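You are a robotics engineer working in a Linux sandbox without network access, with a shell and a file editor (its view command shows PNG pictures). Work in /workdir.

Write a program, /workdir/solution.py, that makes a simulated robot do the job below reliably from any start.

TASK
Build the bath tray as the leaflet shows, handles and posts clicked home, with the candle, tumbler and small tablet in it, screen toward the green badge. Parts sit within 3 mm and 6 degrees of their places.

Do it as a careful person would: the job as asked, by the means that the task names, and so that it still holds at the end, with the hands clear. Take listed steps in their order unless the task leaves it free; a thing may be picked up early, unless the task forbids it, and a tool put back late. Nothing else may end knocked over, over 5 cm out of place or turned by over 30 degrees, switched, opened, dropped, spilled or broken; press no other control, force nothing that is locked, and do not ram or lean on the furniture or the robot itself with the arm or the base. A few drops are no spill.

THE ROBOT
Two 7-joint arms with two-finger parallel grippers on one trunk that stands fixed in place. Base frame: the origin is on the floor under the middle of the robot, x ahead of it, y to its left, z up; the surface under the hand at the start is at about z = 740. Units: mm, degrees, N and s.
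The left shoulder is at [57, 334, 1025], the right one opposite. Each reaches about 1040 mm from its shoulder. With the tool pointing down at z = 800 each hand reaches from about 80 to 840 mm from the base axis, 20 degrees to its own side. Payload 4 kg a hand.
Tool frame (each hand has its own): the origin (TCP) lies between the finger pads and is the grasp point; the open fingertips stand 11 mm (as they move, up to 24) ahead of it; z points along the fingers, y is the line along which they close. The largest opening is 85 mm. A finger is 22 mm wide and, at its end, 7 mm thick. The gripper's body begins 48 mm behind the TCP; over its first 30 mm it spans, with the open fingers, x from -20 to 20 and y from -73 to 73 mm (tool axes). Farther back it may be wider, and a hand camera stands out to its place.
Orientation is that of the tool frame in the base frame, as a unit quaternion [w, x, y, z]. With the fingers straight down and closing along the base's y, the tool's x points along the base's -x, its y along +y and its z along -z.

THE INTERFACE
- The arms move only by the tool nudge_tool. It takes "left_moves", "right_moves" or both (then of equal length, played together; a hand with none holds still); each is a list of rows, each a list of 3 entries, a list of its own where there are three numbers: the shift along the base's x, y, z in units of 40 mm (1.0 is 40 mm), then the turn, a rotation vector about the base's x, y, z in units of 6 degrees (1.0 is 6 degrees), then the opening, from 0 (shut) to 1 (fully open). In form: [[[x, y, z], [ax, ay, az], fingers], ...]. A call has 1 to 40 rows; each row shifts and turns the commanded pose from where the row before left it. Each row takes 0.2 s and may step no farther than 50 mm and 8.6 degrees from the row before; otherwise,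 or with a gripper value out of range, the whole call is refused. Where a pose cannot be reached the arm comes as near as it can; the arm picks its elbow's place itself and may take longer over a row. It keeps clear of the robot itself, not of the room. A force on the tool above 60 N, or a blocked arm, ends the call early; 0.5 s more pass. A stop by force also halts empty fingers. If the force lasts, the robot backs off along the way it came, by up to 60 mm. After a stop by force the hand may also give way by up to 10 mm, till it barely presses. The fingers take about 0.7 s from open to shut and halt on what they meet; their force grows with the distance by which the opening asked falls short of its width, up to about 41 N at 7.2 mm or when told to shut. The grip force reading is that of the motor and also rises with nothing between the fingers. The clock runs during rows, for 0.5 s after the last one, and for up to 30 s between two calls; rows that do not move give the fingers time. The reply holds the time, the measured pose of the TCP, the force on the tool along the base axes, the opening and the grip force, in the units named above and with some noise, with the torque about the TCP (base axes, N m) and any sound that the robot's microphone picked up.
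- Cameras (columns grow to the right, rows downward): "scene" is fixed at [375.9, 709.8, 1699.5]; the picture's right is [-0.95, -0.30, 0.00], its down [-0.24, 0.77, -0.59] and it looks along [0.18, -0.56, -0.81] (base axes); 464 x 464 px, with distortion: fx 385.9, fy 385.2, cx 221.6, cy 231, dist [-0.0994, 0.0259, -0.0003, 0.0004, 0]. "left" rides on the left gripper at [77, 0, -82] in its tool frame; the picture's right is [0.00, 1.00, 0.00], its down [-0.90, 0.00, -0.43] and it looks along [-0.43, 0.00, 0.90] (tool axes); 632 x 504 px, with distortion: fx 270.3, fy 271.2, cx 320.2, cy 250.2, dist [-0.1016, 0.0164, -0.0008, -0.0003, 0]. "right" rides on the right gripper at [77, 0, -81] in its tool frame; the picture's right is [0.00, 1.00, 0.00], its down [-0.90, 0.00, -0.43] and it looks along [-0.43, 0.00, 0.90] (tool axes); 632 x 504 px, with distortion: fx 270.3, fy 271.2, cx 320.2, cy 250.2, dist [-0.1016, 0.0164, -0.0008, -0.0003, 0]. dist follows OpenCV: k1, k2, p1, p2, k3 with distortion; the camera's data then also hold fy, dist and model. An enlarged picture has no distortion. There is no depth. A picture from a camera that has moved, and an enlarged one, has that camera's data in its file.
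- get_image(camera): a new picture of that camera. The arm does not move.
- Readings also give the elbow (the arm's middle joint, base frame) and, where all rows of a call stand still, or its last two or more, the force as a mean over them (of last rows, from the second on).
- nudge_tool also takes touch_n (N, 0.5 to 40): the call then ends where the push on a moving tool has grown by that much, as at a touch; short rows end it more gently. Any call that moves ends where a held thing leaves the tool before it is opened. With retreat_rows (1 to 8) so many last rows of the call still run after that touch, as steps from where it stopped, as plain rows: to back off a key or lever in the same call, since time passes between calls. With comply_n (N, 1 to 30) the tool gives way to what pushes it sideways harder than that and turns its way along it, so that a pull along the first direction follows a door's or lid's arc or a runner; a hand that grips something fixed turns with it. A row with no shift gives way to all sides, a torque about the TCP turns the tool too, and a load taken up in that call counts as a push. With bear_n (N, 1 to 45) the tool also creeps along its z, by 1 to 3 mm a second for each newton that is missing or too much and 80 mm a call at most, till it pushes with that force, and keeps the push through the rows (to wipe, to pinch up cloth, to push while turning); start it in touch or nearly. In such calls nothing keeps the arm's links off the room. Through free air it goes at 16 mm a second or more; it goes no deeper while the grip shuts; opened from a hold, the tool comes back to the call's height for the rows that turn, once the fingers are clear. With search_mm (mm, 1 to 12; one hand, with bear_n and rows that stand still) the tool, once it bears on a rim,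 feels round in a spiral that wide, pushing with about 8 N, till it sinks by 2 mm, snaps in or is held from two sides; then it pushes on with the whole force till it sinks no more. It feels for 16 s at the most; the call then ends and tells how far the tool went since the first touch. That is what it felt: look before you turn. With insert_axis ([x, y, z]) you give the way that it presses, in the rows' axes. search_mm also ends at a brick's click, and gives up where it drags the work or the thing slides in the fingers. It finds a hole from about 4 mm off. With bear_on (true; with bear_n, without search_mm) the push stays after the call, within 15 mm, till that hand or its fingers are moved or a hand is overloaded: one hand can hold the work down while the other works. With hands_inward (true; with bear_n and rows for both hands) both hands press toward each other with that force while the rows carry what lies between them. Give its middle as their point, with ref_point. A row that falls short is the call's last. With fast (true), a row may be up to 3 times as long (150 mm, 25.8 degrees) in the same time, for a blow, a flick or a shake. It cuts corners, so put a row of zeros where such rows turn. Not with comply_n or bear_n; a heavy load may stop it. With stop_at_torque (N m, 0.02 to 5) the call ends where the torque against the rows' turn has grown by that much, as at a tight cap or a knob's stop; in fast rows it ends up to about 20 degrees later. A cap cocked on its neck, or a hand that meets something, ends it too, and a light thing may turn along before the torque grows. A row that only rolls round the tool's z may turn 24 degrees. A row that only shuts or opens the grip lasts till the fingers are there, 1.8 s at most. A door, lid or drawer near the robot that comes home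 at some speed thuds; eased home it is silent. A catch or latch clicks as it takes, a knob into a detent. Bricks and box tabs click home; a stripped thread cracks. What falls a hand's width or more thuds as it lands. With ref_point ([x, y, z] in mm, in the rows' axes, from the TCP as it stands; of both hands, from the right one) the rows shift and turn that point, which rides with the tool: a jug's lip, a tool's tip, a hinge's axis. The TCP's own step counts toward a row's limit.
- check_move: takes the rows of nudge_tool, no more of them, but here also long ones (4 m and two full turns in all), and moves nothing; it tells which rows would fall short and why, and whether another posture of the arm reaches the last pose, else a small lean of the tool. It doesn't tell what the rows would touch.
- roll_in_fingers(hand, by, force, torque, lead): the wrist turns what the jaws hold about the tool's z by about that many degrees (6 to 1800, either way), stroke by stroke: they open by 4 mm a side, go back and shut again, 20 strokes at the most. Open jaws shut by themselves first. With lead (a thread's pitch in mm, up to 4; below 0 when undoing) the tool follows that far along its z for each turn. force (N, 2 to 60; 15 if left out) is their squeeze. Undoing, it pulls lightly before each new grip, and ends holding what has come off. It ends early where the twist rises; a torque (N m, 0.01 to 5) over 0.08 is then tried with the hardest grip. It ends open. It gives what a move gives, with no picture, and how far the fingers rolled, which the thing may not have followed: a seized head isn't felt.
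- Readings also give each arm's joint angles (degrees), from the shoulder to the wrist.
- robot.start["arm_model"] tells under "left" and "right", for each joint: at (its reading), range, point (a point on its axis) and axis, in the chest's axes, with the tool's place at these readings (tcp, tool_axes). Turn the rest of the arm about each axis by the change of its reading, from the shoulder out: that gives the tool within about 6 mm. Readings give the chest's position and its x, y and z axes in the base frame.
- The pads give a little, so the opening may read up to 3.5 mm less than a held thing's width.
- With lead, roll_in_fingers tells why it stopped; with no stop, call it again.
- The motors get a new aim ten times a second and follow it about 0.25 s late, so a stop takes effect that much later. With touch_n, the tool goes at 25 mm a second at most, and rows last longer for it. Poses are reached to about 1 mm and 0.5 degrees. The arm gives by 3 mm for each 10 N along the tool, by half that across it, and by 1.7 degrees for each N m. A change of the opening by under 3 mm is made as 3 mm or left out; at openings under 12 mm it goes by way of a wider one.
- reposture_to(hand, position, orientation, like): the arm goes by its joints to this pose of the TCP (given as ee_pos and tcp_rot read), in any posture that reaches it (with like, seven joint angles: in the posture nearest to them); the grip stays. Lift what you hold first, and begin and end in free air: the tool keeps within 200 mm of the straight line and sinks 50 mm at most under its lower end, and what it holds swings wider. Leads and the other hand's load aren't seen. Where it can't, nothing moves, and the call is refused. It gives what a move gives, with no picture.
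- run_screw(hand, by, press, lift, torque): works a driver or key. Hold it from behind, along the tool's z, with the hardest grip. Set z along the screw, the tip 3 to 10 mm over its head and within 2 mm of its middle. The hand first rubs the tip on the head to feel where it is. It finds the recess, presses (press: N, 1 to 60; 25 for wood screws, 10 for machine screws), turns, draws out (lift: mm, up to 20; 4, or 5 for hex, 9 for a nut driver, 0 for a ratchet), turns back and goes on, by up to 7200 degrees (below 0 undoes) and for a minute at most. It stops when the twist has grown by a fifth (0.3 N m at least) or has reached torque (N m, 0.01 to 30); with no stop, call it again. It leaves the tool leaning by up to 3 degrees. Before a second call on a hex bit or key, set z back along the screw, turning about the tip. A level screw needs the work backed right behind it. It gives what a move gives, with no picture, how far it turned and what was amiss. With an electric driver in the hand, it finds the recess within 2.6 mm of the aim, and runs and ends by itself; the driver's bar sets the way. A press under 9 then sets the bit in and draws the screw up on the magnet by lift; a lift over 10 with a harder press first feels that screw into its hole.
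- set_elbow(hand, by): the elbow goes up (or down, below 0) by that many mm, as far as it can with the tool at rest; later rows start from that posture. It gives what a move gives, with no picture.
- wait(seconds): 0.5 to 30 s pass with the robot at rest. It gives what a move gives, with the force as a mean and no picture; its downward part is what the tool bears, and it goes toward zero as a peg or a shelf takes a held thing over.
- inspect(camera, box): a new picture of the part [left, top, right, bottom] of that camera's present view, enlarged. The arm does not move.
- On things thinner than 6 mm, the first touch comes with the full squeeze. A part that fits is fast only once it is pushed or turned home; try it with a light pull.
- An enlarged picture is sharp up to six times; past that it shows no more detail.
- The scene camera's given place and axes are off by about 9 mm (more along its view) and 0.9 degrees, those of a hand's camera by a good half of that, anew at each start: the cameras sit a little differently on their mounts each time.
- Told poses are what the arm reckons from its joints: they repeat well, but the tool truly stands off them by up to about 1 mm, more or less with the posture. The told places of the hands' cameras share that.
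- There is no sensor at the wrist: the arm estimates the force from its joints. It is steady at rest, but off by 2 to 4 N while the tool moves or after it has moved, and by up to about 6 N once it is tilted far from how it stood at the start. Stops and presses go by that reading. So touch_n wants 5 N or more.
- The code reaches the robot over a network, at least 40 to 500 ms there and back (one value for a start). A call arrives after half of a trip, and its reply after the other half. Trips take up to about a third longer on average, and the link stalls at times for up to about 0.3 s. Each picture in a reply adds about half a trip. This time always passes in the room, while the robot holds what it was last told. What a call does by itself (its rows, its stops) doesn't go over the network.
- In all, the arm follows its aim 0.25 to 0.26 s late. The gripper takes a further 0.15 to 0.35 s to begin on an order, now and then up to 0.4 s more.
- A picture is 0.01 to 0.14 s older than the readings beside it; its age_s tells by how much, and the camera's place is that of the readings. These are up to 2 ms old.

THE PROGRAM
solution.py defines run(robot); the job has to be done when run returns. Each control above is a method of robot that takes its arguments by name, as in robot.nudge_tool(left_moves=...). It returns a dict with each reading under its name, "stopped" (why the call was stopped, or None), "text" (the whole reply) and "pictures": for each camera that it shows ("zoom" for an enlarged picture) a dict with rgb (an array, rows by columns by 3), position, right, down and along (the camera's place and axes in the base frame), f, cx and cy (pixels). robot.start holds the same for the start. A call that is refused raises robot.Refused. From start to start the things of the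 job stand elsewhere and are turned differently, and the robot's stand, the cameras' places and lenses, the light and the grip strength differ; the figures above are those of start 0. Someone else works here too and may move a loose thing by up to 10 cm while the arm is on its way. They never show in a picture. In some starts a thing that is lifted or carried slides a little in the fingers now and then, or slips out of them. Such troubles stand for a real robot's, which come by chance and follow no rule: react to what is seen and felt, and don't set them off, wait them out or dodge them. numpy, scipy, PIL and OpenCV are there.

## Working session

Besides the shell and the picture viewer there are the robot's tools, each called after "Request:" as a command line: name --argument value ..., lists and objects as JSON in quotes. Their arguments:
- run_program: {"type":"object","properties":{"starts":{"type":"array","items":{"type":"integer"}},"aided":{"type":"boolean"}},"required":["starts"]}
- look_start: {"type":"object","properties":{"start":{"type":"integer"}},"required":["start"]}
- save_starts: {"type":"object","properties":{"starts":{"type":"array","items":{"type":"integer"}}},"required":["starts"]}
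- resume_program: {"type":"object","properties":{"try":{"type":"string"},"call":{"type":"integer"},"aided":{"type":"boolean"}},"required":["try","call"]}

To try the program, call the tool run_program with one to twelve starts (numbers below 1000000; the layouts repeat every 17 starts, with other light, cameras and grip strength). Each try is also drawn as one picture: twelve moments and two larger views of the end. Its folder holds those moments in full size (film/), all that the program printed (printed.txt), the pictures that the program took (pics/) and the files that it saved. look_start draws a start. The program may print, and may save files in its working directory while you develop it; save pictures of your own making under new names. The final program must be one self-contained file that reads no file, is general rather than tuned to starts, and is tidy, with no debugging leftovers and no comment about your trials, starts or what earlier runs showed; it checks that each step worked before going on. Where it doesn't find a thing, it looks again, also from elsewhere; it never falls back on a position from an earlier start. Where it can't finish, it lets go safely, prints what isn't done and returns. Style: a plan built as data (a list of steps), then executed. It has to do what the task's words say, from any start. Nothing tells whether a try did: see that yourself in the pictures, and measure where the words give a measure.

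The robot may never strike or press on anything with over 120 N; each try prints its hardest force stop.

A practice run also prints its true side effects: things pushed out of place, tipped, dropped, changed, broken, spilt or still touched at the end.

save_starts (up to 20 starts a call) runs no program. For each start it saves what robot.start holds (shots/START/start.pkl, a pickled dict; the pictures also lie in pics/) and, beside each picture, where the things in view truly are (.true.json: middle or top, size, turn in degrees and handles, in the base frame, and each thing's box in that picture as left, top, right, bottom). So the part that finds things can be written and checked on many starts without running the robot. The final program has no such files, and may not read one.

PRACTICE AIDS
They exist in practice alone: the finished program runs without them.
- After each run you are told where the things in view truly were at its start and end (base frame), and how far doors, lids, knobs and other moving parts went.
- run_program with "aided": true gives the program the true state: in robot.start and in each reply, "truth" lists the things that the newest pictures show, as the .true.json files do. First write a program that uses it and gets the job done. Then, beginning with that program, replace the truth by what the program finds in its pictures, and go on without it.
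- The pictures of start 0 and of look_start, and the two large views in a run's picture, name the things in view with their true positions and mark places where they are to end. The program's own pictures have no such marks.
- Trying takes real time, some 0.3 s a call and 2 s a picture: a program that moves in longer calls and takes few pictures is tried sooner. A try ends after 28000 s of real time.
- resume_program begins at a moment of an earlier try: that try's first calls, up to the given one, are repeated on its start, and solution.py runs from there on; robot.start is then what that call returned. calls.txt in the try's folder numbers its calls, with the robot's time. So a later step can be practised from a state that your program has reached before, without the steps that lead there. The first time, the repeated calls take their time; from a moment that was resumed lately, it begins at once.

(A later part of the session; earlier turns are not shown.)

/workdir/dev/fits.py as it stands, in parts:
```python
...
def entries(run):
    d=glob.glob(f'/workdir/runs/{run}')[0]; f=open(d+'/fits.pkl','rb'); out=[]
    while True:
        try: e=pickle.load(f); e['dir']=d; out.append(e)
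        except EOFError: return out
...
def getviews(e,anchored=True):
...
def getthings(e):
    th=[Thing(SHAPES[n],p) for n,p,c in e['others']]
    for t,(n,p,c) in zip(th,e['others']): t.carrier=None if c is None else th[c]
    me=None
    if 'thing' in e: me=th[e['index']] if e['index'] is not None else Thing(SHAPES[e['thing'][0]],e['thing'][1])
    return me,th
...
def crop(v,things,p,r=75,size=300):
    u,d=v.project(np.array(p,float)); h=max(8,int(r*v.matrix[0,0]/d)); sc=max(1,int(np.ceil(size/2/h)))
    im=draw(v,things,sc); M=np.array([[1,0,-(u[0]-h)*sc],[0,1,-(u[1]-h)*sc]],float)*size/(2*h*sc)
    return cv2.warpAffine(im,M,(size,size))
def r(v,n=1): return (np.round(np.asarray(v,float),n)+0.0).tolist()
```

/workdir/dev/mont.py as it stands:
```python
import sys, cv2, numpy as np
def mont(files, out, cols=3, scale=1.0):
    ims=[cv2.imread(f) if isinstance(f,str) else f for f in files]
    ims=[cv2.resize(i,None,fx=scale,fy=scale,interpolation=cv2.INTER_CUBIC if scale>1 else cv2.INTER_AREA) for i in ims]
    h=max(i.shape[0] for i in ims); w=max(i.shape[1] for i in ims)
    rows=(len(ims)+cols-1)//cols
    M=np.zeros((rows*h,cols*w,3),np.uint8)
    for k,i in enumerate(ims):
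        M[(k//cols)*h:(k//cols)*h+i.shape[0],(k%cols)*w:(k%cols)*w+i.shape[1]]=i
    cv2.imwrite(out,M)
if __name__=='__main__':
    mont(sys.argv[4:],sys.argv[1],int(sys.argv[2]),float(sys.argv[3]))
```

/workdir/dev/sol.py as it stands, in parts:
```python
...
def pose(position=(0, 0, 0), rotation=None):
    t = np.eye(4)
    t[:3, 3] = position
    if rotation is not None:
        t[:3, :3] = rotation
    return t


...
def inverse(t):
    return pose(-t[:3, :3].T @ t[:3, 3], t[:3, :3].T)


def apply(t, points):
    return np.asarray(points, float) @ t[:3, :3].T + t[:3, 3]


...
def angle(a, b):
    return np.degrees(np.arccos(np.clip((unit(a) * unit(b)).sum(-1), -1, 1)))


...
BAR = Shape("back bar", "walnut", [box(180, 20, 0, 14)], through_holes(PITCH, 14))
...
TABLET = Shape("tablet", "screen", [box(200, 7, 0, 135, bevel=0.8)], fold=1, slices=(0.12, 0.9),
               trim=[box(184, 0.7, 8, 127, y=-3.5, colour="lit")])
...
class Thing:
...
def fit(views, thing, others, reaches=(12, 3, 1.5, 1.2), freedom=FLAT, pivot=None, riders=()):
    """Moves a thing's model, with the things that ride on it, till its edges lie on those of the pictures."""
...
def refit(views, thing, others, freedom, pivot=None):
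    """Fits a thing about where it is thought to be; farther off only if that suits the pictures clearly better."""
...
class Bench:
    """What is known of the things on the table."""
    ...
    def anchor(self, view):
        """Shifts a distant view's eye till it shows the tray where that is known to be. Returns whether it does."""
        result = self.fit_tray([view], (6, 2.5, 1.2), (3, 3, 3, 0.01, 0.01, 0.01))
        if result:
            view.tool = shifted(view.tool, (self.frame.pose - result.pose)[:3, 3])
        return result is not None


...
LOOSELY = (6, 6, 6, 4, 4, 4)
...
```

```bash
cd /workdir; sed -n 290,530p src/h_build.py; cat dev/t_log.py dev/t_drop.py dev/build.sh dev/ed.py
```

```text
        arm.load, arm.hold, thing.carrier = thing, inverse(arm.tool) @ thing.pose @ move.tip, None
        arm.hold = shifted(arm.hold, -Y * apply(arm.hold, site.point)[1])
        return None

    def pick(self, move):
        arm, thing = move.arm, move.thing
        self.travel(arm, arm.chain.within_reach(move.grasp()[0] @ pose(-Z * 50)), move.site.width + 2 * move.gap)
        self.confirm(arm, thing)
        arm.origin = replace(thing, pose=thing.pose @ move.tip)
        fault = self.grip(move)
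        if fault:
            self.lose(thing.carrier or thing)
            raise Trouble(fault)
        self.go(arm, glide(arm.aim, arm.chain.within_reach(shifted(arm.aim, Z * 24)), step=8))

    def hand_over(self, first, second):
        """Holds the load out and lets the other hand take it."""
        giver, taker = first.arm, second.arm
        self.travel(giver, first.goal @ inverse(giver.hold))
        self.measure_load(giver, [giver.look()])
        try:
            self.travel(taker, second.grasp()[0] @ pose(-Z * STANDOFF), second.site.width + 2 * second.gap, alone=False)
            self.go(taker, glide(taker.aim, second.grasp()[0] @ pose(-Z * 55)), rest=1)
            self.go(giver, [])
            seen = self.measure_load(giver, [giver.look().without(taker.hand), taker.look().without(giver.hand)])
            fault = self.grip(second) if seen else "it cannot be made out in the fingers"
            if fault:
                raise Trouble(fault)
            taker.origin = None
            self.let_go(giver, first.site.width + 2 * second.gap)
        finally:
            free = giver if taker.load else taker
            self.go(free, glide(free.aim, free.chain.within_reach(free.aim @ pose(-Z * 60))))
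            self.park(free)

    def let_go(self, arm, opening=None):
        """Opens the fingers as far as there is room and draws the hand back."""
        if opening is None:
            gap = widest_gap(shifted(arm.tool, Z * 1.5), arm.width + 1, bodies_of(self.bench.without(arm.load)), GAPS[1:])
            opening = arm.width + 2 + 2 * (gap or GAPS[-1])
        arm.load = None
        self.go(arm, [], opening, rest=2)
        self.go(arm, glide(arm.aim, arm.aim @ pose(-Z * 20), step=10)
                + [arm.chain.within_reach(arm.aim @ pose(-Z * 50))], rest=1)

    def lean_back(self, arm, by):
        """Lets the upright load sink back between the loosened fingers till it leans on its rest."""
        thing, arm.load = arm.load, None
        top, facing = 2 * thing.shape.middle, turn(Z * heading(thing.pose[:3, 0]))
        self.go(arm, [], 22, rest=2)
        self.go(arm, [shifted(arm.aim, facing @ (turn(-X * lean) @ top - top) * 0.92) for lean in np.linspace(0, by, 14)])
        self.let_go(arm, 50)

    def set_down(self, arm, goal):
        """Lowers the load to a pose, or till it touches, and lets it go."""
        thing = arm.load
        self.travel(arm, shifted(goal, Z * 30) @ inverse(arm.hold))
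        self.measure_load(arm, [arm.look()])
        end = goal @ inverse(arm.hold)
        self.go(arm, glide(arm.aim, shifted(end, Z * 18), step=10))
        if self.go(arm, glide(arm.aim, shifted(end, -Z * 1.5), step=2), touch_n=8):
            self.go(arm, [shifted(arm.aim, Z * 0.5)])
        if thing.shape is TABLET:
            self.lean_back(arm, STAND_LEAN)
            thing.pose = planar(*goal[:3, 3], heading(goal[:3, 0])) @ pose(rotation=turn(-X * STAND_LEAN))
        else:
            self.let_go(arm)
            thing.pose = goal

    def put_back(self, arm):
        """Frees a hand: sets its load where it took it from, or else on a free spot."""
        thing, origin = arm.load, arm.origin
        if origin and np.isfinite(strain(arm.chain, origin.pose @ inverse(arm.hold))):
            self.set_down(arm, origin.pose)
            thing.carrier = origin.carrier
            return
        rest = thing.shape.resting(nearest_rest(thing))
        choices = [(rank / 4, arm, planar(*spot[:2], 0, yaw) @ rest @ inverse(arm.hold))
                   for rank, spot in enumerate(free_spots(self.bench, thing, thing.middle)) for yaw in range(0, 360, 30)]
        self.set_down(arm, easiest(choices, arm.width + 10, self.bench.without(thing))[1] @ arm.hold)

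    def insert(self, move, step):
        """Lines the load up with its place, by sight, and lowers it till it is seated."""
        arm, thing, bench = move.arm, move.thing, self.bench
        place = inverse(bench.frame.pose) @ move.goal

        def above(height):
            return shifted(bench.frame.pose @ place, Z * height) @ inverse(arm.hold)

        def measure():
            views = [arm.look()]
            if not bench.measure_tray(views):
                self.lost.append(bench.frame)
                raise Trouble("the tray is no longer where it was")
            if not self.measure_load(arm, views + self.side_view(arm, thing)):
                raise Trouble("it cannot be made out in the fingers")
            return (thing.pose - bench.frame.pose @ place)[2, 3]

        self.travel(arm, above(step.sink + 22))
        measure()
        for _ in range(3):
            self.go(arm, glide(arm.aim, above(step.sink + 9), step=10), rest=1)
            measure()
            self.ease_down(arm, above(step.sink + 1.5) @ arm.hold)
            self.go(arm, glide(arm.aim, shifted(arm.aim, Z * (above(-3) - arm.aim)[2, 3]), step=1.5), touch_n=10)
            if measure() < 3.5:
                break
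        else:
            self.go(arm, glide(arm.aim, above(step.sink + 22), step=10))
            raise Trouble("it does not go into its seat")
        self.go(arm, [shifted(arm.aim, Z * ((arm.tool - arm.aim)[2, 3] + 0.3))])
        if step.lean:
            self.lean_back(arm, step.lean)
        else:
            self.let_go(arm)

    def check(self, arm, thing, step):
        """Looks whether a part that was let go sits in its place; from more sides if the first look leaves doubt."""
        bench = self.bench
        thing.pose, thing.carrier = bench.frame.pose @ step.final, bench.frame
        for thorough in (False, True)[bool(step.lean):]:
            views = self.look_around(thing.middle) if thorough else [arm.look()]
            bench.measure_tray(views)
            result = refit(views if thorough else views + self.side_view(arm, thing), thing, bench.things, LOOSELY)
            seen = result.support > 0.5 and marked(views, Thing(thing.shape, result.pose))
            if seen and step.met_by(result.pose, bench.frame.pose):
                return
        thing.pose, thing.carrier = result.pose, None
        if not seen:
            self.lose(thing)
        raise Trouble("it does not sit in its place")

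    def press(self, step):
        """Presses a seated part with the shut fingers, a little harder each time, till it clicks home."""
        part = self.part_at(step)
        top = apply(part.pose, 2 * part.shape.middle) + Z * fingertip(0)
        arm, tool = easiest([(0, arm, tool_down(*top, camera)) for arm in self.arms for camera in range(0, 360, 15)],
                            0, self.bench.without(part))
        self.travel(arm, shifted(tool, Z * 30))
        self.go(arm, [], 0, rest=2)
        snaps, idle = arm.snaps, arm.force[2]
        if not self.go(arm, glide(arm.aim, shifted(tool, Z * 3), step=4), touch_n=10):
            while arm.snaps == snaps and arm.force[2] - idle < HARDEST_PRESS and arm.tool[2, 3] > top[2] - 6:
                self.go(arm, glide(arm.aim, shifted(arm.aim, -Z * (3 if arm.force[2] - idle < 35 else 1.5)), step=1.5), rest=1)
        clicked = arm.snaps > snaps
        if clicked and arm.force[2] - idle < 40:
            self.go(arm, glide(arm.aim, shifted(arm.aim, -Z * 3), step=1.5), rest=1)
        self.go(arm, glide(arm.aim, shifted(tool, Z * 30), step=10))
        if not clicked:
            self.check(arm, part, step)
            raise Trouble("it does not click home")
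        self.clicked.append(step)

    # following the plan

    def bring(self, step, shunned):
        """Takes a part to its place, or one move nearer to it."""
        parts = self.parts_for(step)
        legs, final = self.choose(step, parts, shunned)
        if not legs:
            self.push(parts[0])
            return
        arm, thing = legs[-1].arm, legs[-1].thing
        snaps = arm.snaps
        try:
            self.pick(legs[0])
            if len(legs) > 1:
                self.hand_over(*legs)
            if final:
                self.insert(legs[-1], step)
                self.check(arm, thing, step)
                self.clicked += [step] * (arm.snaps > snaps)
            else:
                self.set_down(arm, legs[-1].goal)
                thing.pose = planar(*thing.middle[:2], 0) @ thing.shape.resting(thing.pose[:3, :3])
        except self.troubles:
            shunned += [leg for leg in legs if leg.arm.load]
            raise

    def recover(self):
        """Frees the hands and finds again what was lost."""
        for arm in self.arms:
            if arm.load:
                self.put_back(arm)
        while self.lost:
            thing = self.lost.pop()
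            if thing.shape is FRAME:
                self.review()
            else:
                self.search(thing.shape, thing)

    def attempt(self, step, shunned):
        """Does the next thing that a step needs."""
        self.recover()
        if step not in self.undone()[:1]:
            return
        if not self.part_at(step):
            self.bring(step, shunned)
        if self.part_at(step) and step in self.undone():
            self.press(step)
        if not self.undone():
            self.review()
            self.recover()

    def build(self):
        """Works at the first step that is not done, again and again, till none is left."""
        attempts, shunned, why = dict.fromkeys(PLAN, 0), {step: [] for step in PLAN}, ""
        while self.undone():
            step = self.undone()[0]
            attempts[step] += 1
            if attempts[step] > ATTEMPTS:
                raise Trouble(f"{step}: {why}")
            try:
                self.attempt(step, shunned[step])
            except self.troubles as trouble:
                why = trouble

    def stand_clear(self):
        for action, arm in product((self.put_back, self.park), self.arms):
            try:
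                if arm.load or action == self.park:
                    action(arm)
            except self.troubles as trouble:
                print(f"The {arm.side} hand is not clear: {trouble}.")


def run(robot):
    builder = Builder(robot)
    try:
        builder.survey()
        builder.build()
    except builder.troubles as trouble:
        print(f"Stopped: {trouble}.")
    builder.stand_clear()
    undone = builder.undone()
    print("Not done: " + ", ".join(map(str, undone)) + "." if undone else "The bath tray is built.")


# ---- dev logging
import pickle, time, traceback, re as _re
_F=open('log.txt','w'); _S={'t':0,'n':0,'pic':0,'k':0}; _REC=[]
def log(*a): print(f"[{_S['n']} {_S['t']:.0f}]",*a,file=_F,flush=True)
def _r(v,n=1): return np.round(np.asarray(v,float),n).tolist()
class _Robot:
    def __init__(s,r):
        s.r=r; s.start=r.start; s.Refused=r.Refused; s.f=open('rec.pkl','wb'); s.rec('start',{},r.start)
    def rec(s,name,kw,rep):
        d=dict(rep); d['pictures']={k:{a:b for a,b in p.items() if a!='rgb'} for k,p in (rep.get('pictures') or {}).items()}
        pickle.dump((name,kw,d),s.f); s.f.flush()
    def __getattr__(s,name):
        def call(**kw):
            _S['n']+=1
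            try: rep=getattr(s.r,name)(**kw)
            except s.Refused as e: log('REFUSED',name,e); s.rec(name,kw,{'refused':str(e)}); raise
            s.rec(name,kw,rep); _S['t']=rep.get('t') or _S['t']
            if name in('get_image','inspect'):
                t=rep.get('truth') or []; _S['truth']=_S.get('truth',[])+list(t['things'] if isinstance(t,dict) else t)
                if 'heard' in rep['text']: log('  . pic',[l for l in rep['text'].split('\n') if 'heard' in l])
            else:
                _S['truth']=[]
                h=kw.get('hand') or ('left' if 'left_moves' in kw else 'right')
                ex=[l for l in rep['text'].split('\n') if l and not l.startswith(('left_','right_','chest','t:')) and 'allow a turn' not in l and not l.startswith('stopped')]
                o={k:v for k,v in kw.items() if 'moves' not in k and k not in('orientation','like','position','hand')}
                log('  .',h[0],name[:3],len(kw.get(h+'_moves',[])),o or '',_r(rep[h+'_ee_pos']),'F',_r(rep[h+'_force'],0),'w',rep[h+'_width'],rep['stopped'] or '',' '.join(ex)[:300])
            return rep
        return call
def _draw(view,things):
    im=view.rgb[:,:,::-1].astype(np.uint8).copy(); eye=view.eye[:3,3]
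    for t in things:
        at,out,ol=t.shape.seen_edges(apply(inverse(t.pose),eye)); at=apply(t.pose,at); k=view.shows(at)
        for (x,y),o in zip(view.project(at[k])[0].round().astype(int),ol[k]): im[y:y+2,x:x+2]=(0,0,255) if o else (0,255,0)
    return im
_vi=View.__init__
def _vinit(s,p,c,w,t):
    _vi(s,p,c,w,t); s.raw=(p,c,w,t); s.call=_S['n']; s.hands=[]
View.__init__=_vinit
_vw=View.without
def _vwo(s,h): s.hands.append((h[0],2*abs(h[1][0].pose[1,3])-7.5)); return _vw(s,h)
View.without=_vwo
def _pack(views):
    return [dict(call=v.call,pic={a:b for a,b in v.raw[0].items() if a!='rgb'},cam=dict(vars(v.camera)),width=v.raw[2],tool=v.raw[3],now=v.tool,hands=v.hands) for v in views]
def _things(ts): return [(t.shape.name,t.pose,ts.index(t.carrier) if t.carrier in ts else None) for t in ts]
_D=open('fits.pkl','wb')
def _true(thing,p):
    key=thing.shape.name.split()[-1]; c=[t for t in _S.get('truth',[]) if t['name'].split()[-1]==key and 'centre' in t]
    return min(c,key=lambda t:norm(np.array(t['centre'])-p),default=None)
def _report(who,views,thing,f,pic=True):
    m=apply(f.pose,thing.shape.middle); t=_true(thing,m)
    log('  fit',who,thing.shape.name,len(views),f'sup {f.support:.2f} n {f.count} weak {f.weakest:.2f} d',_r(m-thing.middle),'r',_r(turn_between(thing.pose,f.pose)),'at',_r(m),*(('ERR',_r(m-t['centre']),'tilt',t.get('tilt')) if t else ()))
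    if pic: cv2.imwrite(f"f{_S['n']:03d}_{thing.shape.name.split()[-1]}.jpg",np.hstack([cv2.resize(_draw(v,[Thing(thing.shape,f.pose)]),(712,584)) for v in views]))
    return t
_fit=fit
def fit(views,thing,others,*a,**k):
    f=_fit(views,thing,others,*a,**k); st=traceback.extract_stack(limit=3); who=st[1].name
    if len(views)<=3 and (who=='fit_tray' and (f.support<0.6 or norm((f.pose-thing.pose)[:3,3])>1.5) or who=='gone' and f.support<0.4 and f.count>20):
        _report(st[0].name if who=='fit_tray' else who,views,thing,f,f.support<0.5)
    return f
_refit=refit
def refit(views,thing,others,*a):
    f=_refit(views,thing,others,*a); who=traceback.extract_stack(limit=2)[0].name
    t=_report(who,views,thing,f)
    pickle.dump(dict(who=who,n=_S['n'],views=_pack(views),thing=(thing.shape.name,thing.pose),index=others.index(thing) if thing in others else None,others=_things(others),args=a,result=f.pose,truth=t),_D); _D.flush()
    return f
_ts=Builder.take_stock
def _take(s,views,area):
    pickle.dump(dict(who='stock',n=_S['n'],views=_pack(views),others=_things(s.bench.things),area=area,shapes=[i.shape.name for i in KIT if s.bench.missing(i)],truth=_S.get('truth')),_D); _D.flush()
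    return _ts(s,views,area)
Builder.take_stock=_take
def _wrap(cls,name,before=None,after=None):
    old=getattr(cls,name)
    def new(self,*a,**k):
        if before: log(name.upper(),before(self,*a,**k))
        try: r=old(self,*a,**k)
        except Trouble as e:
            if not getattr(e,'seen',0): log('TROUBLE',name,e); e.seen=1
            raise
        if after: log(name.upper(),'->',after(self,r))
        return r
    setattr(cls,name,new)
_wrap(Builder,'survey',None,lambda s,r:[(t.shape.name,*_r(t.middle,0)) for t in s.bench.things])
_wrap(Builder,'attempt',lambda s,st,sh:str(st))
_wrap(Builder,'pick',lambda s,m:f"{m.arm.side} {m.thing.shape.name} at {_r(m.thing.middle,0)} site {m.site.point} tilt {angle(m.grasp()[1][:3,2],-Z):.0f} tip {angle(m.tip[:3,2],Z):.0f} gap {m.gap} cost {m.cost:.1f} to {_r(m.goal[:3,3],0)}")
for _n in('insert','set_down','search','press','hand_over','put_back','check','review','push'):
    if hasattr(Builder,_n): _wrap(Builder,_n,lambda *a,**k:'')
_wrap(Builder,'choose')
_run=run
def run(robot):
    try: _run(robot if type(robot).__name__=='Replay' else _Robot(robot))
    except Exception: log(traceback.format_exc()); print('EXC',traceback.format_exc()[-200:])
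    log('END')
_wrap(Builder,'take_stock',None,lambda s,r:['missing']+[i.shape.name for i in KIT if s.bench.missing(i)])
_ex=Builder.examine
def _exa(s,t):
    z=t.pose[:3,:3].copy(); _ex(s,t); log('EXAMINED',t.shape.name,'kept' if t in s.bench.things else 'DROPPED',_r(t.middle,0),'tilt',round(angle(t.pose[:3,2],Z)),'flip',_r(np.diag(z.T@t.pose[:3,:3]),0))
Builder.examine=_exa
_lo=Builder.lose
def _lose(s,*ts):
    if ts: log('LOSE',traceback.extract_stack(limit=2)[0].name,[(t.shape.name,*_r(t.middle,0)) for t in ts])
    _lo(s,*ts)
Builder.lose=_lose


# ---- dev drops
_DROPS={'socket slat':1,'peg slat':1,'handle':1,'post':2,'grooved ledge':1,'votive dish':1,'tumbler holder':1,'candle':1,'tumbler':1,'tablet':1}
_play=Arm.play; _dropped=[]
def _dplay(s,path,opening=None,rest=0,**o):
    path=list(path)
    if s.load and _DROPS.get(s.load.shape.name) and len(path)>7 and not o and _S['step'] not in _dropped:
        _DROPS[s.load.shape.name]-=1; _dropped.append(_S['step']); op=s.opening; k=2+int(s.tool[0,3]*10)%3; log('DEVDROP',s.load.shape.name)
        _play(s,path[:k]); _play(s,path[k:k+3],op+14); return _play(s,[],op)
    return _play(s,path,opening,rest,**o)
Arm.play=_dplay
_att=Builder.attempt
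def _datt(s,step,sh): _S['step']=step; return _att(s,step,sh)
Builder.attempt=_datt
ATTEMPTS=4
_build=Builder.build
def _dbuild(s):
    while 1:
        try: return _build(s)
        except Trouble as e: print('GAVE UP',e); log('GAVE UP',e); PLAN.remove(s.undone()[0])
Builder.build=_dbuild
#!/bin/bash
cd /workdir
cat src/*.py > dev/sol.py
cp dev/sol.py solution.py
for t in "$@"; do cat dev/$t >> solution.py; done
def sub(f,a,b,n=1):
    f='/workdir/'+f; s=open(f).read(); assert a in s,(f,a); open(f,'w').write(s.replace(a,b,n))
def between(f,a,b,new):
    f='/workdir/'+f; s=open(f).read(); i=s.index(a); j=s.index(b,i); open(f,'w').write(s[:i]+new+s[j:])
A,B,C,D,E,F,G,H=['src/'+n+'.py' for n in 'a_geom b_shapes c_vision d_arm e_bench f_grips g_plan h_build'.split()]
```

View /workdir/dev/m.png

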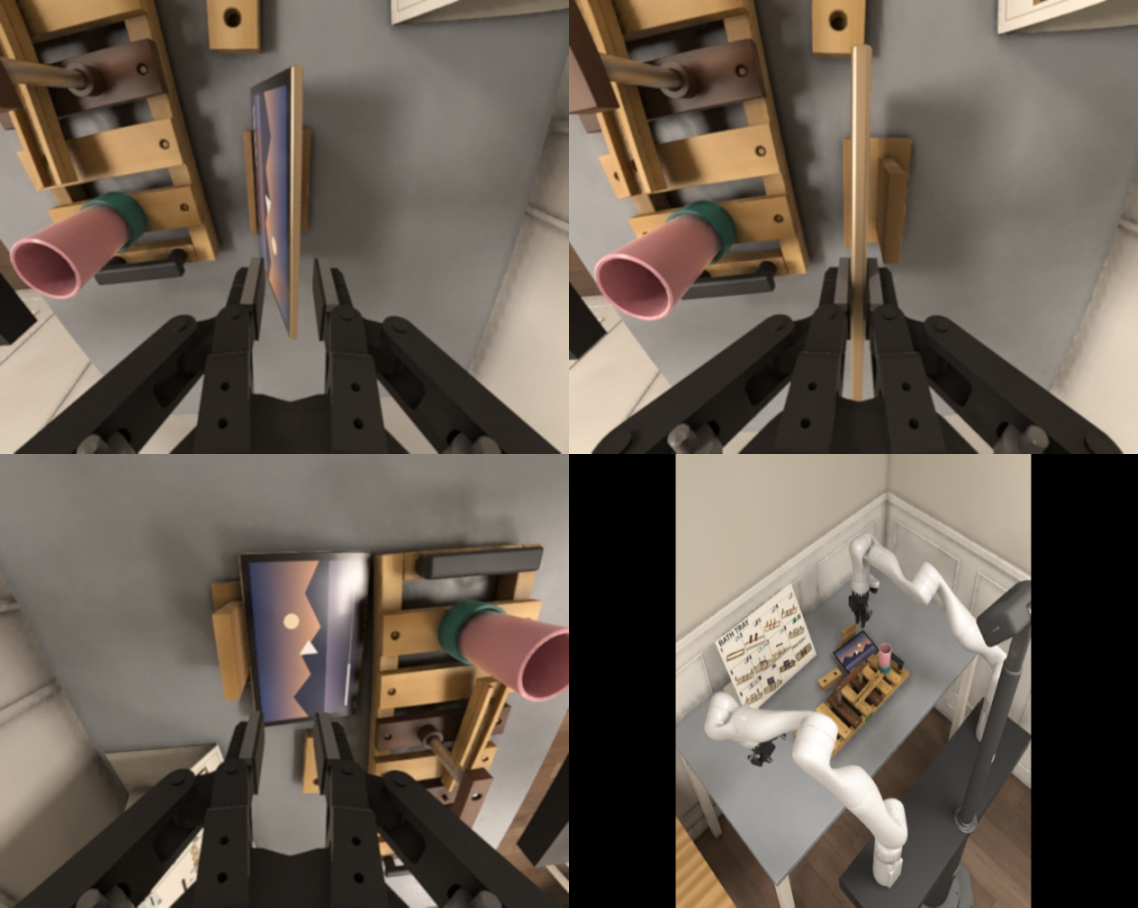

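```bash
cd /workdir; cat dev/ev.sh dev/sec.sh dev/fits.py; ls runs | tail -20; cd dev; ./ev.sh 019_start231 | cut -c1-200 | tail -30
```

```text
#!/bin/bash
# ev.sh run : events
for d in /workdir/runs/$1*/; do echo "== $(basename $d)"; grep -E "${2:-TROUBLE|EXAMINED|LOSE [^g]|REFUSED|DEVDROP|GAVE UP|Traceback|Error|out of reach| rep 0|PUT_BACK|PUSH}" $d/log.txt | grep -v -E '^\[[12] ' | sed "s/\.0\([],]\)/\1/g; s/, /,/g; s/'//g; s/missing,last,//; s/TAKE_STOCK ->//" | awk '{k=$0; sub(/^\[[0-9 ]*\] */,"",k); if(k!=p) print; p=k}' | cut -c1-${3:-130}; done
#!/bin/bash
# sec.sh run "step pattern" [maxlines] [cut]
awk -v p="ATTEMPT $2" '/ATTEMPT/{on=index($0,p)>0} on' /workdir/runs/$1*/log.txt | head -${3:-60} | sed 's/stopped in row \([0-9]*\) ([a-z]* hand): the force on the tool changed.*/TOUCH \1/; s/\.0\([],]\)/\1/g; s/, /,/g' | cut -c1-${4:-200}
import sys,pickle,glob,os; sys.path.insert(0,'/workdir/dev')
from sol import *; import sol
from mont import mont
SHAPES={v.name:v for v in list(globals().values()) if isinstance(v,Shape)}
def entries(run):
    d=glob.glob(f'/workdir/runs/{run}')[0]; f=open(d+'/fits.pkl','rb'); out=[]
    while True:
        try: e=pickle.load(f); e['dir']=d; out.append(e)
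        except EOFError: return out
def records(d):
    f=open(d+'/rec.pkl','rb')
    while True:
        try: yield pickle.load(f)
        except EOFError: return
_idx={}
def picfile(d,call):
    if d not in _idx:
        calls=[k for k,x in enumerate(records(d)) if x[0] in('get_image','inspect')]
        files=sorted(f for f in glob.glob(d+'/pics/*.png') if not os.path.basename(f).startswith('000'))
        files.sort(key=lambda f:int(os.path.basename(f).split('_')[0]))
        assert len(calls)==len(files),(len(calls),len(files)); _idx[d]=dict(zip(calls,files))
    return _idx[d][call]
def getviews(e,anchored=True):
    out=[]
    for p in e['views']:
        c=Camera.__new__(Camera); vars(c).update(p['cam'])
        v=View(dict(p['pic'],rgb=cv2.imread(picfile(e['dir'],p['call']))[:,:,::-1]),c,p['width'],p['tool'])
        if anchored: v.tool=p['now']
        for t,w in p['hands']: v.without((t,hand_solids(w)+WRIST))
        out.append(v)
    return out
def getthings(e):
    th=[Thing(SHAPES[n],p) for n,p,c in e['others']]
    for t,(n,p,c) in zip(th,e['others']): t.carrier=None if c is None else th[c]
    me=None
    if 'thing' in e: me=th[e['index']] if e['index'] is not None else Thing(SHAPES[e['thing'][0]],e['thing'][1])
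    return me,th
def getbench(e):
    th=getthings(e)[1]; B=Bench(th[0]); B.things=th
    B.outline=cv2.convexHull(np.array([(370,-450),(370,500),(780,500),(780,-450)],np.float32)); return B
def draw(view,things,scale=1):
    im=cv2.resize(view.rgb[:,:,::-1].astype(np.uint8),None,fx=scale,fy=scale,interpolation=cv2.INTER_CUBIC); eye=view.eye[:3,3]
    for t in things:
        at,out,ol=t.shape.seen_edges(apply(inverse(t.pose),eye)); at=apply(t.pose,at); k=view.shows(at)
        for (x,y),o in zip(((view.project(at[k])[0]+.5)*scale-.5).round().astype(int),ol[k]): im[y:y+2,x:x+2]=(0,0,255) if o else (0,255,0)
    return im
def crop(v,things,p,r=75,size=300):
    u,d=v.project(np.array(p,float)); h=max(8,int(r*v.matrix[0,0]/d)); sc=max(1,int(np.ceil(size/2/h)))
    im=draw(v,things,sc); M=np.array([[1,0,-(u[0]-h)*sc],[0,1,-(u[1]-h)*sc]],float)*size/(2*h*sc)
    return cv2.warpAffine(im,M,(size,size))
def r(v,n=1): return (np.round(np.asarray(v,float),n)+0.0).tolist()
017_start205
017_start206
017_start207
017_start208
017_start209
017_start210
017_start211
018_start221
018_start222
018_start223
018_start224
018_start225
018_start226
019_start227
019_start228
019_start229
019_start230
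019_start231
019_start232
019_start239
== 019_start231
[556 888] TROUBLE insert it does not go into its seat
[556 888] PUT_BACK 
[574 927] LOSE pick [(tablet,718,-213,815.0)]
[574 927] TROUBLE pick the fingers did not close on it
[574 927] Traceback (most recent call last):
AttributeError: numpy.ndarray object has no attribute middle
```

```bash
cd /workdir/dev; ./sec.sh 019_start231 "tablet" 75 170
```

```text
[513 831] ATTEMPT tablet (middle)
[513 831] PICK right tablet at [725,-225,814] site (0,0,122) tilt 1 tip 16 gap 10 cost 0.3 to [529,-28,795]
[514 838]   . l nud 23  [479.9,441.9,1038.8] F [-0,2,2] w 69.2  
[515 842]   . r nud 15  [737.8,-228.3,934.1] F [1,-0,-1] w 26.8  
[516 842]   fit confirm tablet 1 sup 0.90 n 335 dbt 0.29 d [1.3,0.9,-0] r [0.1,0,0.9] at [726.4,-224.3,814]
[517 844]   . r nud 1  [739.4,-227,919.9] F [1,-0,0] w 26.8  
[518 846]   . r nud 8 {'touch_n': 10} [739.9,-227.6,883.1] F [2,1,-2] w 26.8  
[519 848]   . r nud 7  [706.5,-223.2,884] F [1,-1,1] w 16.8  
[520 851]   . r nud 5  [706.6,-223,884] F [1,1,-1] w 6.8  
[521 852]   . r nud 3  [707.3,-223.3,907.4] F [2,-1,-5] w 6.8  
[521 852] INSERT 
[522 856]   . r nud 16  [528.7,-29.8,958.7] F [2,-1,-4] w 6.8  
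[524 856]   fit measure_load tablet 2 sup 0.92 n 233 dbt 0.63 d [0.1,0,-0.7] r [0,-0,0.2] at [529.2,-28.8,891.2]
[525 859]   . r nud 3  [528.9,-31.1,946.7] F [2,0,-4] w 6.8  
[527 859]   fit anchor frame 1 sup 0.83 n 1178 dbt 0.49 d [-0.5,-1.4,-0.6] r [-0,-0,0] at [554.7,-29.7,758.4]
[527 859]   fit measure_load tablet 2 sup 0.89 n 234 dbt 0.59 d [0.2,0.2,-0.3] r [0.2,-0.1,0] at [529.5,-29.9,878.9]
[528 861]   . r nud 1  [528.9,-29.6,943.4] F [2,1,-3] w 6.8  
[529 862]   . r nud 1  [528.9,-29.6,941.5] F [1,-1,-3] w 6.8  
[530 863]   . r nud 1  [528.5,-29.1,940.6] F [2,0,-3] w 6.8  
[531 864]   . r nud 1  [529.3,-29.9,940] F [1,-0,-3] w 6.8  
[532 865]   . r nud 1  [529.5,-28.2,939.9] F [1,0,-4] w 6.8  
[533 867]   . r nud 8 {'touch_n': 10} [529.5,-28.8,938.3] F [1,0,-2] w 6.8 TOUCH 6
[535 867]   fit measure_load tablet 2 sup 0.90 n 245 dbt 0.70 d [0.1,-0.3,-0.7] r [-0.3,-0.1,0.1] at [529.7,-28.1,869.9]
[536 869]   . r nud 2  [528.8,-31.1,947.3] F [1,-1,-4] w 6.8  
[538 869]   fit measure_load tablet 2 sup 0.88 n 241 dbt 0.68 d [-0.1,-0.3,0.4] r [-0.3,0.1,-0.1] at [529,-30.5,879.2]
[539 871]   . r nud 1  [528.7,-29.5,943.1] F [1,0,-3] w 6.8  
[540 872]   . r nud 1  [529.1,-29.4,941.1] F [0,0,-4] w 6.8  
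[541 873]   . r nud 1  [529.7,-30.1,940.1] F [0,-1,-3] w 6.8  
[542 875]   . r nud 9 {'touch_n': 10} [529.8,-29.4,938] F [-0,-0,-1] w 6.8 TOUCH 7
[544 875]   fit measure_load tablet 2 sup 0.92 n 246 dbt 0.93 d [-0,-0.4,-0.9] r [-0.4,-0,-0.1] at [530.1,-28.6,869.1]
[545 878]   . r nud 2  [528.3,-31,947.2] F [2,1,-4] w 6.8  
[547 878]   fit measure_load tablet 2 sup 0.87 n 243 dbt 0.64 d [-0.1,-0.5,0.9] r [-0.5,0.1,0.1] at [529,-30.4,879.2]
[548 880]   . r nud 1  [528.9,-29.9,942.9] F [2,0,-4] w 6.8  
[549 881]   . r nud 1  [528.9,-30.2,941.1] F [2,0,-4] w 6.8  
[550 882]   . r nud 1  [529.1,-30.1,940.7] F [2,0,-3] w 6.8  
[551 883]   . r nud 1  [529.2,-30,939.3] F [1,1,-3] w 6.8  
[552 884]   . r nud 1  [528.2,-31.1,939.7] F [2,1,-3] w 6.8  
[553 886]   . r nud 8 {'touch_n': 10} [528.5,-26.9,936.7] F [0,0,-3] w 6.8 TOUCH 8
[555 886]   fit measure_load tablet 2 sup 0.94 n 249 dbt 0.96 d [0,-0.8,-1.1] r [-0.9,-0,0] at [529.1,-26.5,867.6]
[556 888]   . r nud 3  [529.2,-28.6,961] F [0,0,-3] w 6.8  
[556 888] TROUBLE insert it does not go into its seat
[556 888] ATTEMPT tablet (middle)
[556 888] PUT_BACK 
[556 888] SET_DOWN 
[557 892]   . r nud 16  [706.3,-221.7,916.3] F [2,-1,-4] w 6.8  
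[558 892]   fit measure_load tablet 1 sup 0.95 n 75 dbt 9.40 d [1.8,-9.5,-39.8] r [-9.4,-0.8,-0.2] at [710.4,-230.1,807.4]
[559 894]   . r nud 3  [705.7,-230.2,943.7] F [1,-0,-3] w 6.8  
[560 897]   . r nud 10 {'touch_n': 8} [706.5,-230.4,923.9] F [1,0,-4] w 6.8  
[561 899]   . r nud 3  [706.4,-230.3,924.9] F [1,1,-0] w 22.4  
[562 903]   . r nud 14  [739.5,-234.3,918.9] F [1,-0,0] w 22.4  
[563 904]   . r nud 3  [739.4,-234.3,919.3] F [1,-0,0] w 50.4  
[564 906]   . r nud 4  [739,-244.1,969.2] F [2,-0,0] w 50.4  
[564 906] PICK right tablet at [728,-224,815] site (0,0,122) tilt 0 tip 16 gap 10 cost 0.5 to [529,-28,795]
[565 913]   . r nud 28  [741.7,-223.5,933.7] F [2,-0,-1] w 27.6  
[566 914]   . r nud 3  [741.7,-223.5,933.8] F [2,-0,-1] w 27.6  
[567 916]   . r nud 3  [741.7,-223.5,933.8] F [2,-0,-1] w 27.6  
[568 916]   fit confirm tablet 1 sup 0.45 n 279 dbt 2.83 d [-9.7,11.7,0.2] r [-0.7,-0.6,2.3] at [717.9,-212.8,814.8]
[569 917]   . r nud 1  [733.1,-214.2,921.3] F [2,-0,-0] w 27.6  
[570 920]   . r nud 8 {'touch_n': 10} [732.8,-214.3,883.4] F [2,1,-0] w 27.6  
[571 922]   . r nud 7  [699.1,-211.5,885.2] F [2,1,-1] w 17.6  
[572 924]   . r nud 5  [699.3,-211.5,884.3] F [2,1,-0] w 0.0  
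[573 926]   . r nud 3  [699.3,-211.5,884.3] F [2,1,-0] w 26.8  
[574 927]   . r nud 4  [698.9,-211.6,935] F [0,-1,-1] w 26.8  
[574 927] LOSE pick [('tablet',718,-213,815.0)]
[574 927] TROUBLE pick the fingers did not close on it
[574 927] ATTEMPT tablet (middle)
[574 927] SEARCH 
[574 927] Traceback (most recent call last):
  File "solution.py",line 2107,in run
    try: _run(robot if type(robot).__name__=='Replay' else _Robot(robot))
         ~~~~^^^^^^^^^^^^^^^^^^^^^^^^^^^^^^^^^^^^^^^^^^^^^^^^^^^^^^^^^^^^
  File "solution.py",line 2010,in run
    builder.build()
    ~~~~~~~~~~~~~^^
  File "solution.py",line 1993,in build
```

```bash
cd /workdir/runs; ls 019_start227; for d in 018_start22[1346] 019_start2{27,29,30,32}; do echo == $d; grep -E "SURVEY" $d/log.txt | grep -o "('tablet'[^)]*)"; grep -E "fit (confirm|measure_load|check) tablet|TROUBLE check" $d/log.txt | awk '/confirm|check/{if(last)print last; last=""; print; next}{last=$0}' | sed 's/\.0\([],]\)/\1/g; s/, /,/g' | cut -c1-130 | tail -7; done
```

```text
calls.txt
f033_slat.jpg
f040_slat.jpg
f043_slat.jpg
f049_slat.jpg
f054_slat.jpg
f057_slat.jpg
f064_slat.jpg
f067_slat.jpg
f072_slat.jpg
f077_slat.jpg
f079_slat.jpg
f086_slat.jpg
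f089_slat.jpg
f097_slat.jpg
f102_slat.jpg
f105_slat.jpg
f112_slat.jpg
f115_slat.jpg
f120_slat.jpg
f125_slat.jpg
f127_slat.jpg
f134_slat.jpg
f137_slat.jpg
f142_slat.jpg
f147_slat.jpg
f149_slat.jpg
f156_slat.jpg
f159_slat.jpg
f165_slat.jpg
f170_slat.jpg
f173_slat.jpg
f180_slat.jpg
f183_slat.jpg
f188_slat.jpg
f193_slat.jpg
f198_handle.jpg
f204_handle.jpg
f209_handle.jpg
f220_handle.jpg
f223_handle.jpg
f228_handle.jpg
f233_handle.jpg
f245_handle.jpg
f251_handle.jpg
f256_handle.jpg
f266_handle.jpg
f269_handle.jpg
f276_handle.jpg
f281_handle.jpg
f293_block.jpg
f294_post.jpg
f301_post.jpg
f304_post.jpg
f312_post.jpg
f317_post.jpg
f329_block.jpg
f330_post.jpg
f337_post.jpg
f340_post.jpg
f348_post.jpg
f353_post.jpg
f368_ledge.jpg
f375_ledge.jpg
f378_ledge.jpg
f386_ledge.jpg
f391_ledge.jpg
f394_bar.jpg
f403_bar.jpg
f406_bar.jpg
f411_bar.jpg
f416_bar.jpg
f418_holder.jpg
f425_holder.jpg
f428_holder.jpg
f433_holder.jpg
f438_holder.jpg
f441_dish.jpg
f448_dish.jpg
f451_dish.jpg
f456_dish.jpg
f461_dish.jpg
f463_candle.jpg
f470_candle.jpg
f473_candle.jpg
f480_candle.jpg
f485_candle.jpg
f487_tumbler.jpg
f494_tumbler.jpg
f497_tumbler.jpg
f502_tumbler.jpg
f507_tumbler.jpg
f510_tablet.jpg
f518_tablet.jpg
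f521_tablet.jpg
f526_tablet.jpg
f537_tablet.jpg
f542_tablet.jpg
f550_tablet.jpg
f553_tablet.jpg
f559_tablet.jpg
f570_tablet.jpg
f572_tablet.jpg
f580_tablet.jpg
f583_tablet.jpg
f588_tablet.jpg
f601_tablet.jpg
f603_tablet.jpg
f611_tablet.jpg
f614_tablet.jpg
f619_tablet.jpg
f630_tablet.jpg
film
film.png
fits.pkl
log.txt
pics
printed.txt
rec.pkl
solution.py
== 018_start221
('tablet', 728.0, -177.0, 814.0)
[527 857]   fit confirm tablet 1 sup 0.80 n 354 dbt 0.29 d [0.9,-1.3,-0.1] r [0,-0.1,-0.3] at [729.1,-178.5,814.2]
[543 878]   fit measure_load tablet 2 sup 0.96 n 271 dbt 0.36 d [-0,0.2,-0.6] r [0.2,0,-0.2] at [513.3,12.7,861.8]
[556 902]   fit check tablet 3 sup 0.75 n 723 dbt 0.12 d [0.2,-0.6,-0.4] r [0,-0.4,-0.2] at [541,11.1,856.2]
== 018_start223
('tablet', 743.0, -111.0, 814.0)
[534 765]   fit confirm tablet 1 sup 0.97 n 328 dbt 0.28 d [0.6,-0.4,-0.1] r [0.1,0,-0.1] at [743.7,-111.7,813.5]
[550 784]   fit measure_load tablet 2 sup 0.92 n 271 dbt 0.38 d [0.2,-0.1,0] r [-0.1,-0,-0] at [539.4,26.7,862]
[561 804]   fit check tablet 3 sup 0.69 n 765 dbt 0.16 d [0.8,0.8,-0.6] r [0.6,-0.7,-0] at [566.6,27,855.8]
== 018_start224
('tablet', 734.0, -114.0, 813.0)
[507 888]   fit confirm tablet 1 sup 0.94 n 325 dbt 0.59 d [-0.6,-1.3,-0.2] r [0.6,0.3,0.4] at [733.2,-115.7,812.9]
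[524 912]   fit measure_load tablet 2 sup 0.91 n 259 dbt 0.42 d [-0,0.1,-0] r [0.1,0.1,0] at [518.5,100.3,862.2]
[538 948]   fit check tablet 3 sup 0.86 n 761 dbt 0.11 d [-0.6,0.6,-0.9] r [0,0.6,-0.1] at [545.5,99.4,856.2]
== 018_start226
('tablet', 776.0, 19.0, 814.0)
[542 756]   fit confirm tablet 1 sup 0.84 n 296 dbt 0.31 d [0.1,1,-0.1] r [-0,-0,-0.3] at [776.4,20.1,813.6]
[558 776]   fit measure_load tablet 2 sup 0.89 n 204 dbt 0.63 d [-0,0,-1.2] r [0,-0.1,0.1] at [511,161.2,862]
[571 802]   fit check tablet 3 sup 0.72 n 758 dbt 0.13 d [-0.2,-0.4,-0.3] r [0.2,-0,-0] at [537.3,158.7,856.5]
== 019_start227
('tablet', 728.0, -122.0, 814.0)
[572 990]   fit confirm tablet 1 sup 0.82 n 325 dbt 0.29 d [-0.7,1.3,0] r [-0.1,-0,0] at [558.8,57.4,855.4]
[588 1010]   fit measure_load tablet 2 sup 0.96 n 193 dbt 1.17 d [-0.1,-0.3,-0.6] r [-0.3,0.1,0] at [529.6,56.4,860.7]
[601 1040]   fit check tablet 3 sup 0.81 n 756 dbt 0.12 d [2.5,1,-1.7] r [-0.1,-2.1,-0.1] at [559.4,57,855.1]
[601 1040] TROUBLE check it does not sit in its place
[603 1044]   fit confirm tablet 1 sup 0.90 n 324 dbt 0.52 d [-2,0,1.3] r [-0.2,0.9,0.1] at [557.4,57,856.5]
[619 1064]   fit measure_load tablet 2 sup 0.95 n 170 dbt 1.40 d [-0,0.1,-0.6] r [0.1,-0,-0.1] at [529.7,56,860]
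[630 1090]   fit check tablet 3 sup 0.87 n 760 dbt 0.11 d [1.1,-0.4,-1.6] r [-0.1,-0.7,0] at [557.8,55.8,855.1]
== 019_start229
('tablet', 753.0, -130.0, 814.0)
[518 742]   fit confirm tablet 1 sup 0.91 n 325 dbt 0.29 d [0.7,-0.3,-0] r [0.1,-0,-0.2] at [753.8,-130.3,813.9]
[535 762]   fit measure_load tablet 2 sup 0.90 n 245 dbt 0.65 d [-0.1,-0.1,0.4] r [-0.1,0.1,0.1] at [543.2,36.2,861.6]
[546 786]   fit check tablet 3 sup 0.84 n 750 dbt 0.13 d [3.1,1.6,-1.4] r [0,-3.3,-0.3] at [574,38.6,855.3]
[546 786] TROUBLE check it does not sit in its place
[551 798]   fit confirm tablet 1 sup 0.84 n 327 dbt 0.48 d [-1.2,-0.5,0.9] r [-0.4,1.2,0.2] at [572.8,38.1,856.2]
[570 817]   fit measure_load tablet 2 sup 0.94 n 285 dbt 1.18 d [-0.1,-0.3,0.2] r [-0.3,0,-0.2] at [542.9,37.3,861.2]
[581 840]   fit check tablet 3 sup 0.83 n 776 dbt 0.10 d [-0.1,-0.2,-0.7] r [-0,-0.2,-0.1] at [571,36.5,856.3]
== 019_start230
('tablet', 700.0, -226.0, 814.0)
[511 858]   fit confirm tablet 1 sup 0.90 n 322 dbt 0.29 d [0.4,-1.3,-0] r [0,0.1,0.1] at [699.9,-227,813.5]
[527 881]   fit measure_load tablet 2 sup 0.90 n 375 dbt 0.99 d [0.3,-0.3,0.4] r [-0.3,-0.2,-0] at [532.5,-48.4,864.4]
[538 904]   fit check tablet 3 sup 0.77 n 711 dbt 0.11 d [0.5,0.6,-0.3] r [0.1,-0.4,0] at [559.8,-48.4,856.7]
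== 019_start232
('tablet', 641.0, -156.0, 813.0)
[516 767]   fit confirm tablet 1 sup 0.91 n 335 dbt 0.28 d [0.7,-1.5,-0] r [0.1,0.1,0.1] at [641.8,-157.7,813.3]
[534 787]   fit measure_load tablet 2 sup 0.96 n 219 dbt 0.30 d [0.2,0.1,-0.2] r [0.2,-0.2,0] at [469.4,0.4,861.7]
[545 807]   fit check tablet 3 sup 0.81 n 726 dbt 0.11 d [0.5,0.4,0.2] r [0.1,-0.7,0] at [497.3,0.2,856.5]
```

```bash
cd /workdir/dev; ./build.sh t_log.py; cat > t36.py <<'E'
from fits import *
ims=[]
for run,n in (('019_start229',546),('019_start229',581)):
    e=[e for e in entries(run) if e['n']==n and e['who']=='check'][0]
    vs=getviews(e); me,th=getthings(e); t=Thing(TABLET,e['result'])
    bar=[x for x in th if x.shape is BAR]
    row=[crop(v,[t],apply(t.pose,(s*90,0,125)),r=35,size=260) for v in vs for s in (-1,1)]
    ims.append(np.hstack(row))
cv2.imwrite('m.png',np.vstack(ims))
E
python3 t36.py
```

```text
(no output)
```

View /workdir/dev/m.png

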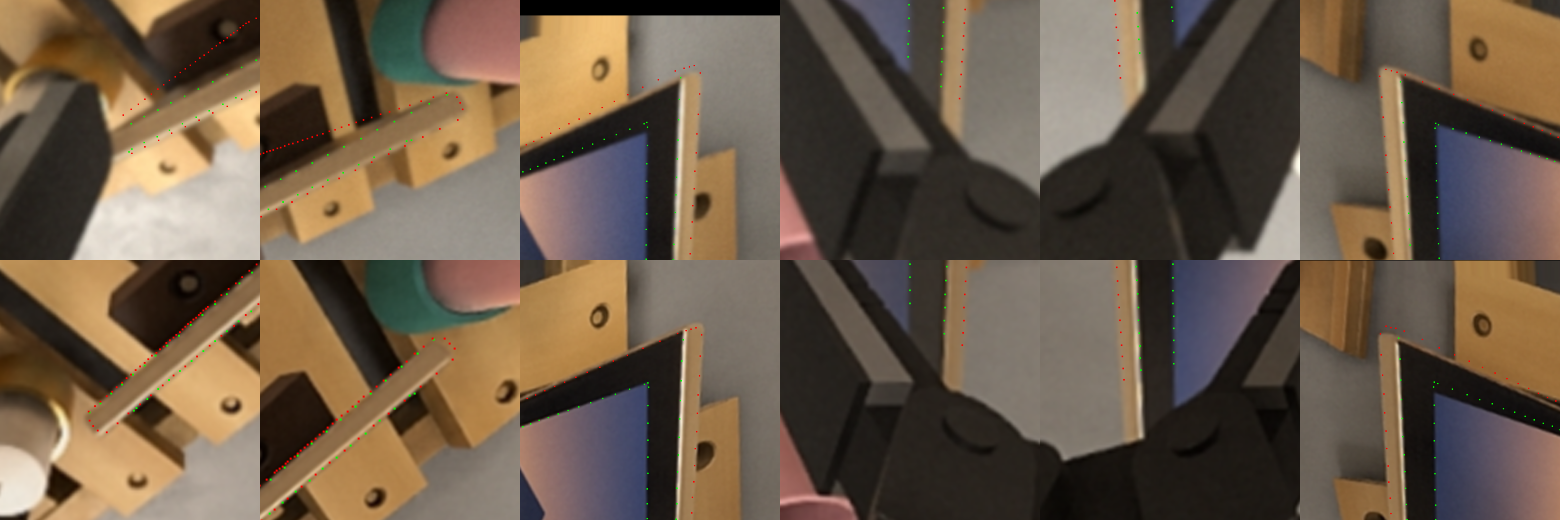

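```bash
cd /workdir/dev; cat > t36.py <<'E'
from fits import *
for d in sorted(glob.glob('/workdir/runs/01[5689]_*')):
    run=os.path.basename(d)
    try: es=[e for e in entries(run) if e['who']=='check' and e['thing'][0]=='tablet' and len(e['views'])==3]
    except Exception as x: continue
    for e in es:
        try: vs=getviews(e)
        except AssertionError: continue
        me,th=getthings(e); B=Bench(th[0]); B.things=th
        out=[]
        T=inverse(B.frame.pose)
        def show(f): return f"s{f.support:.2f} {r(apply(T,apply(f.pose,TABLET.middle)))} l{angle(f.pose[:3,2],Z):.1f}"
        out.append(show(refit(vs,me,th,LOOSELY)))
        sh=[]
        for v in vs:
            p=v.tool[:3,3].copy(); B.anchor(v); sh.append(r((v.tool[:3,3]-p)@B.frame.pose[:3,1]))
        f=refit(vs,me,th,LOOSELY); out.append(show(f))
        me.pose=f.pose
        single=[r(apply(T,apply(fit([v],me,th,(3,1.5,1.2),(5,.01,.01,.01,.01,.01),me.pose).pose,TABLET.middle))[1]) for v in vs]
        print(run[-3:],e['n'],' | '.join(out),sh,single, r(apply(T,e['truth']['centre'])) if e['truth'] else '')
E
python3 t36.py
```

```text
102 573 s0.84 [1.4, 1.5, 116.8] l23.0 | s0.79 [1.3, 0.7, 116.8] l23.1 [-0.1, -0.1, 0.5] [2.6, 0.7, 2.0] [1.4, 0.5, 116.4]
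103 552 s0.80 [1.4, -1.9, 116.8] l23.5 | s0.81 [1.5, -2.4, 117.2] l23.6 [0.3, 0.2, -0.5] [-1.5, -4.2, -2.4] [1.5, -3.8, 116.9]
104 538 s0.86 [4.2, 0.0, 115.5] l21.4 | s0.74 [2.1, -0.2, 115.7] l23.7 [0.1, -0.1, -0.1] [1.1, -0.2, 1.4] [1.5, 0.4, 117.0]
106 989 s0.81 [0.7, -1.9, 116.3] l24.5 | s0.79 [0.8, -2.3, 116.4] l24.3 [0.2, 0.1, -0.4] [-3.5, -4.4, -2.3] [0.9, -4.1, 117.0]
106 1020 s0.76 [2.2, 1.5, 115.8] l21.5 | s0.79 [0.4, -0.7, 116.3] l23.6 [0.0, 0.2, -0.3] [0.0, -0.8, 1.4] [-0.4, -0.3, 116.8]
221 556 s0.75 [1.7, -0.6, 116.2] l23.6 | s0.80 [1.5, -0.6, 116.7] l23.5 [0.1, 0.0, -0.1] [3.9, -0.7, 0.9] 
223 561 s0.69 [2.3, 0.8, 116.0] l23.3 | s0.78 [4.3, 0.2, 115.1] l21.5 [-0.2, 0.1, 0.2] [0.9, 0.2, 1.3] 
224 538 s0.86 [0.8, 0.6, 115.8] l24.6 | s0.85 [1.1, 0.7, 116.1] l24.3 [0.1, -0.1, 0.0] [0.0, -1.5, 0.7] 
226 571 s0.72 [1.3, -0.4, 116.4] l24.0 | s0.78 [1.3, -0.3, 116.5] l24.0 [0.1, 0.2, -0.7] [0.5, -0.3, 1.2] 
227 537 s0.75 [5.7, 1.7, 114.9] l20.3 | s0.80 [4.4, 1.6, 115.4] l21.4 [0.0, 0.1, -0.3] [2.0, 1.6, 2.7] 
227 570 s0.81 [4.3, 0.0, 115.3] l21.3 | s0.84 [4.1, 1.4, 115.6] l21.3 [-0.1, 0.3, -0.2] [0.9, 0.3, 1.4] 
227 601 s0.81 [3.9, 1.0, 115.0] l21.9 | s0.84 [1.5, 0.6, 116.8] l23.5 [0.0, 0.3, -0.6] [-0.2, -0.9, 0.6] 
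227 630 s0.87 [2.6, -0.4, 115.1] l23.3 | s0.88 [2.6, -0.6, 115.4] l23.2 [0.0, 0.4, -0.3] [-1.4, -1.9, -0.6] 
229 546 s0.84 [4.6, 1.6, 115.3] l20.7 | s0.84 [4.6, -0.2, 115.4] l20.7 [0.0, 0.2, -0.2] [0.8, -0.3, 1.4] 
229 581 s0.83 [1.3, -0.2, 115.9] l23.8 | s0.86 [1.4, 0.0, 116.2] l23.7 [0.0, 0.2, -0.2] [1.0, 0.0, 1.8] 
230 538 s0.77 [2.0, 0.6, 116.3] l23.6 | s0.78 [1.8, 0.5, 116.9] l23.4 [0.1, 0.1, -0.1] [3.6, 0.5, 2.3] 
232 545 s0.81 [1.9, 0.4, 116.8] l23.3 | s0.81 [1.9, 0.7, 117.0] l23.3 [0.0, 0.2, -0.4] [3.9, 0.6, 2.3] 
```

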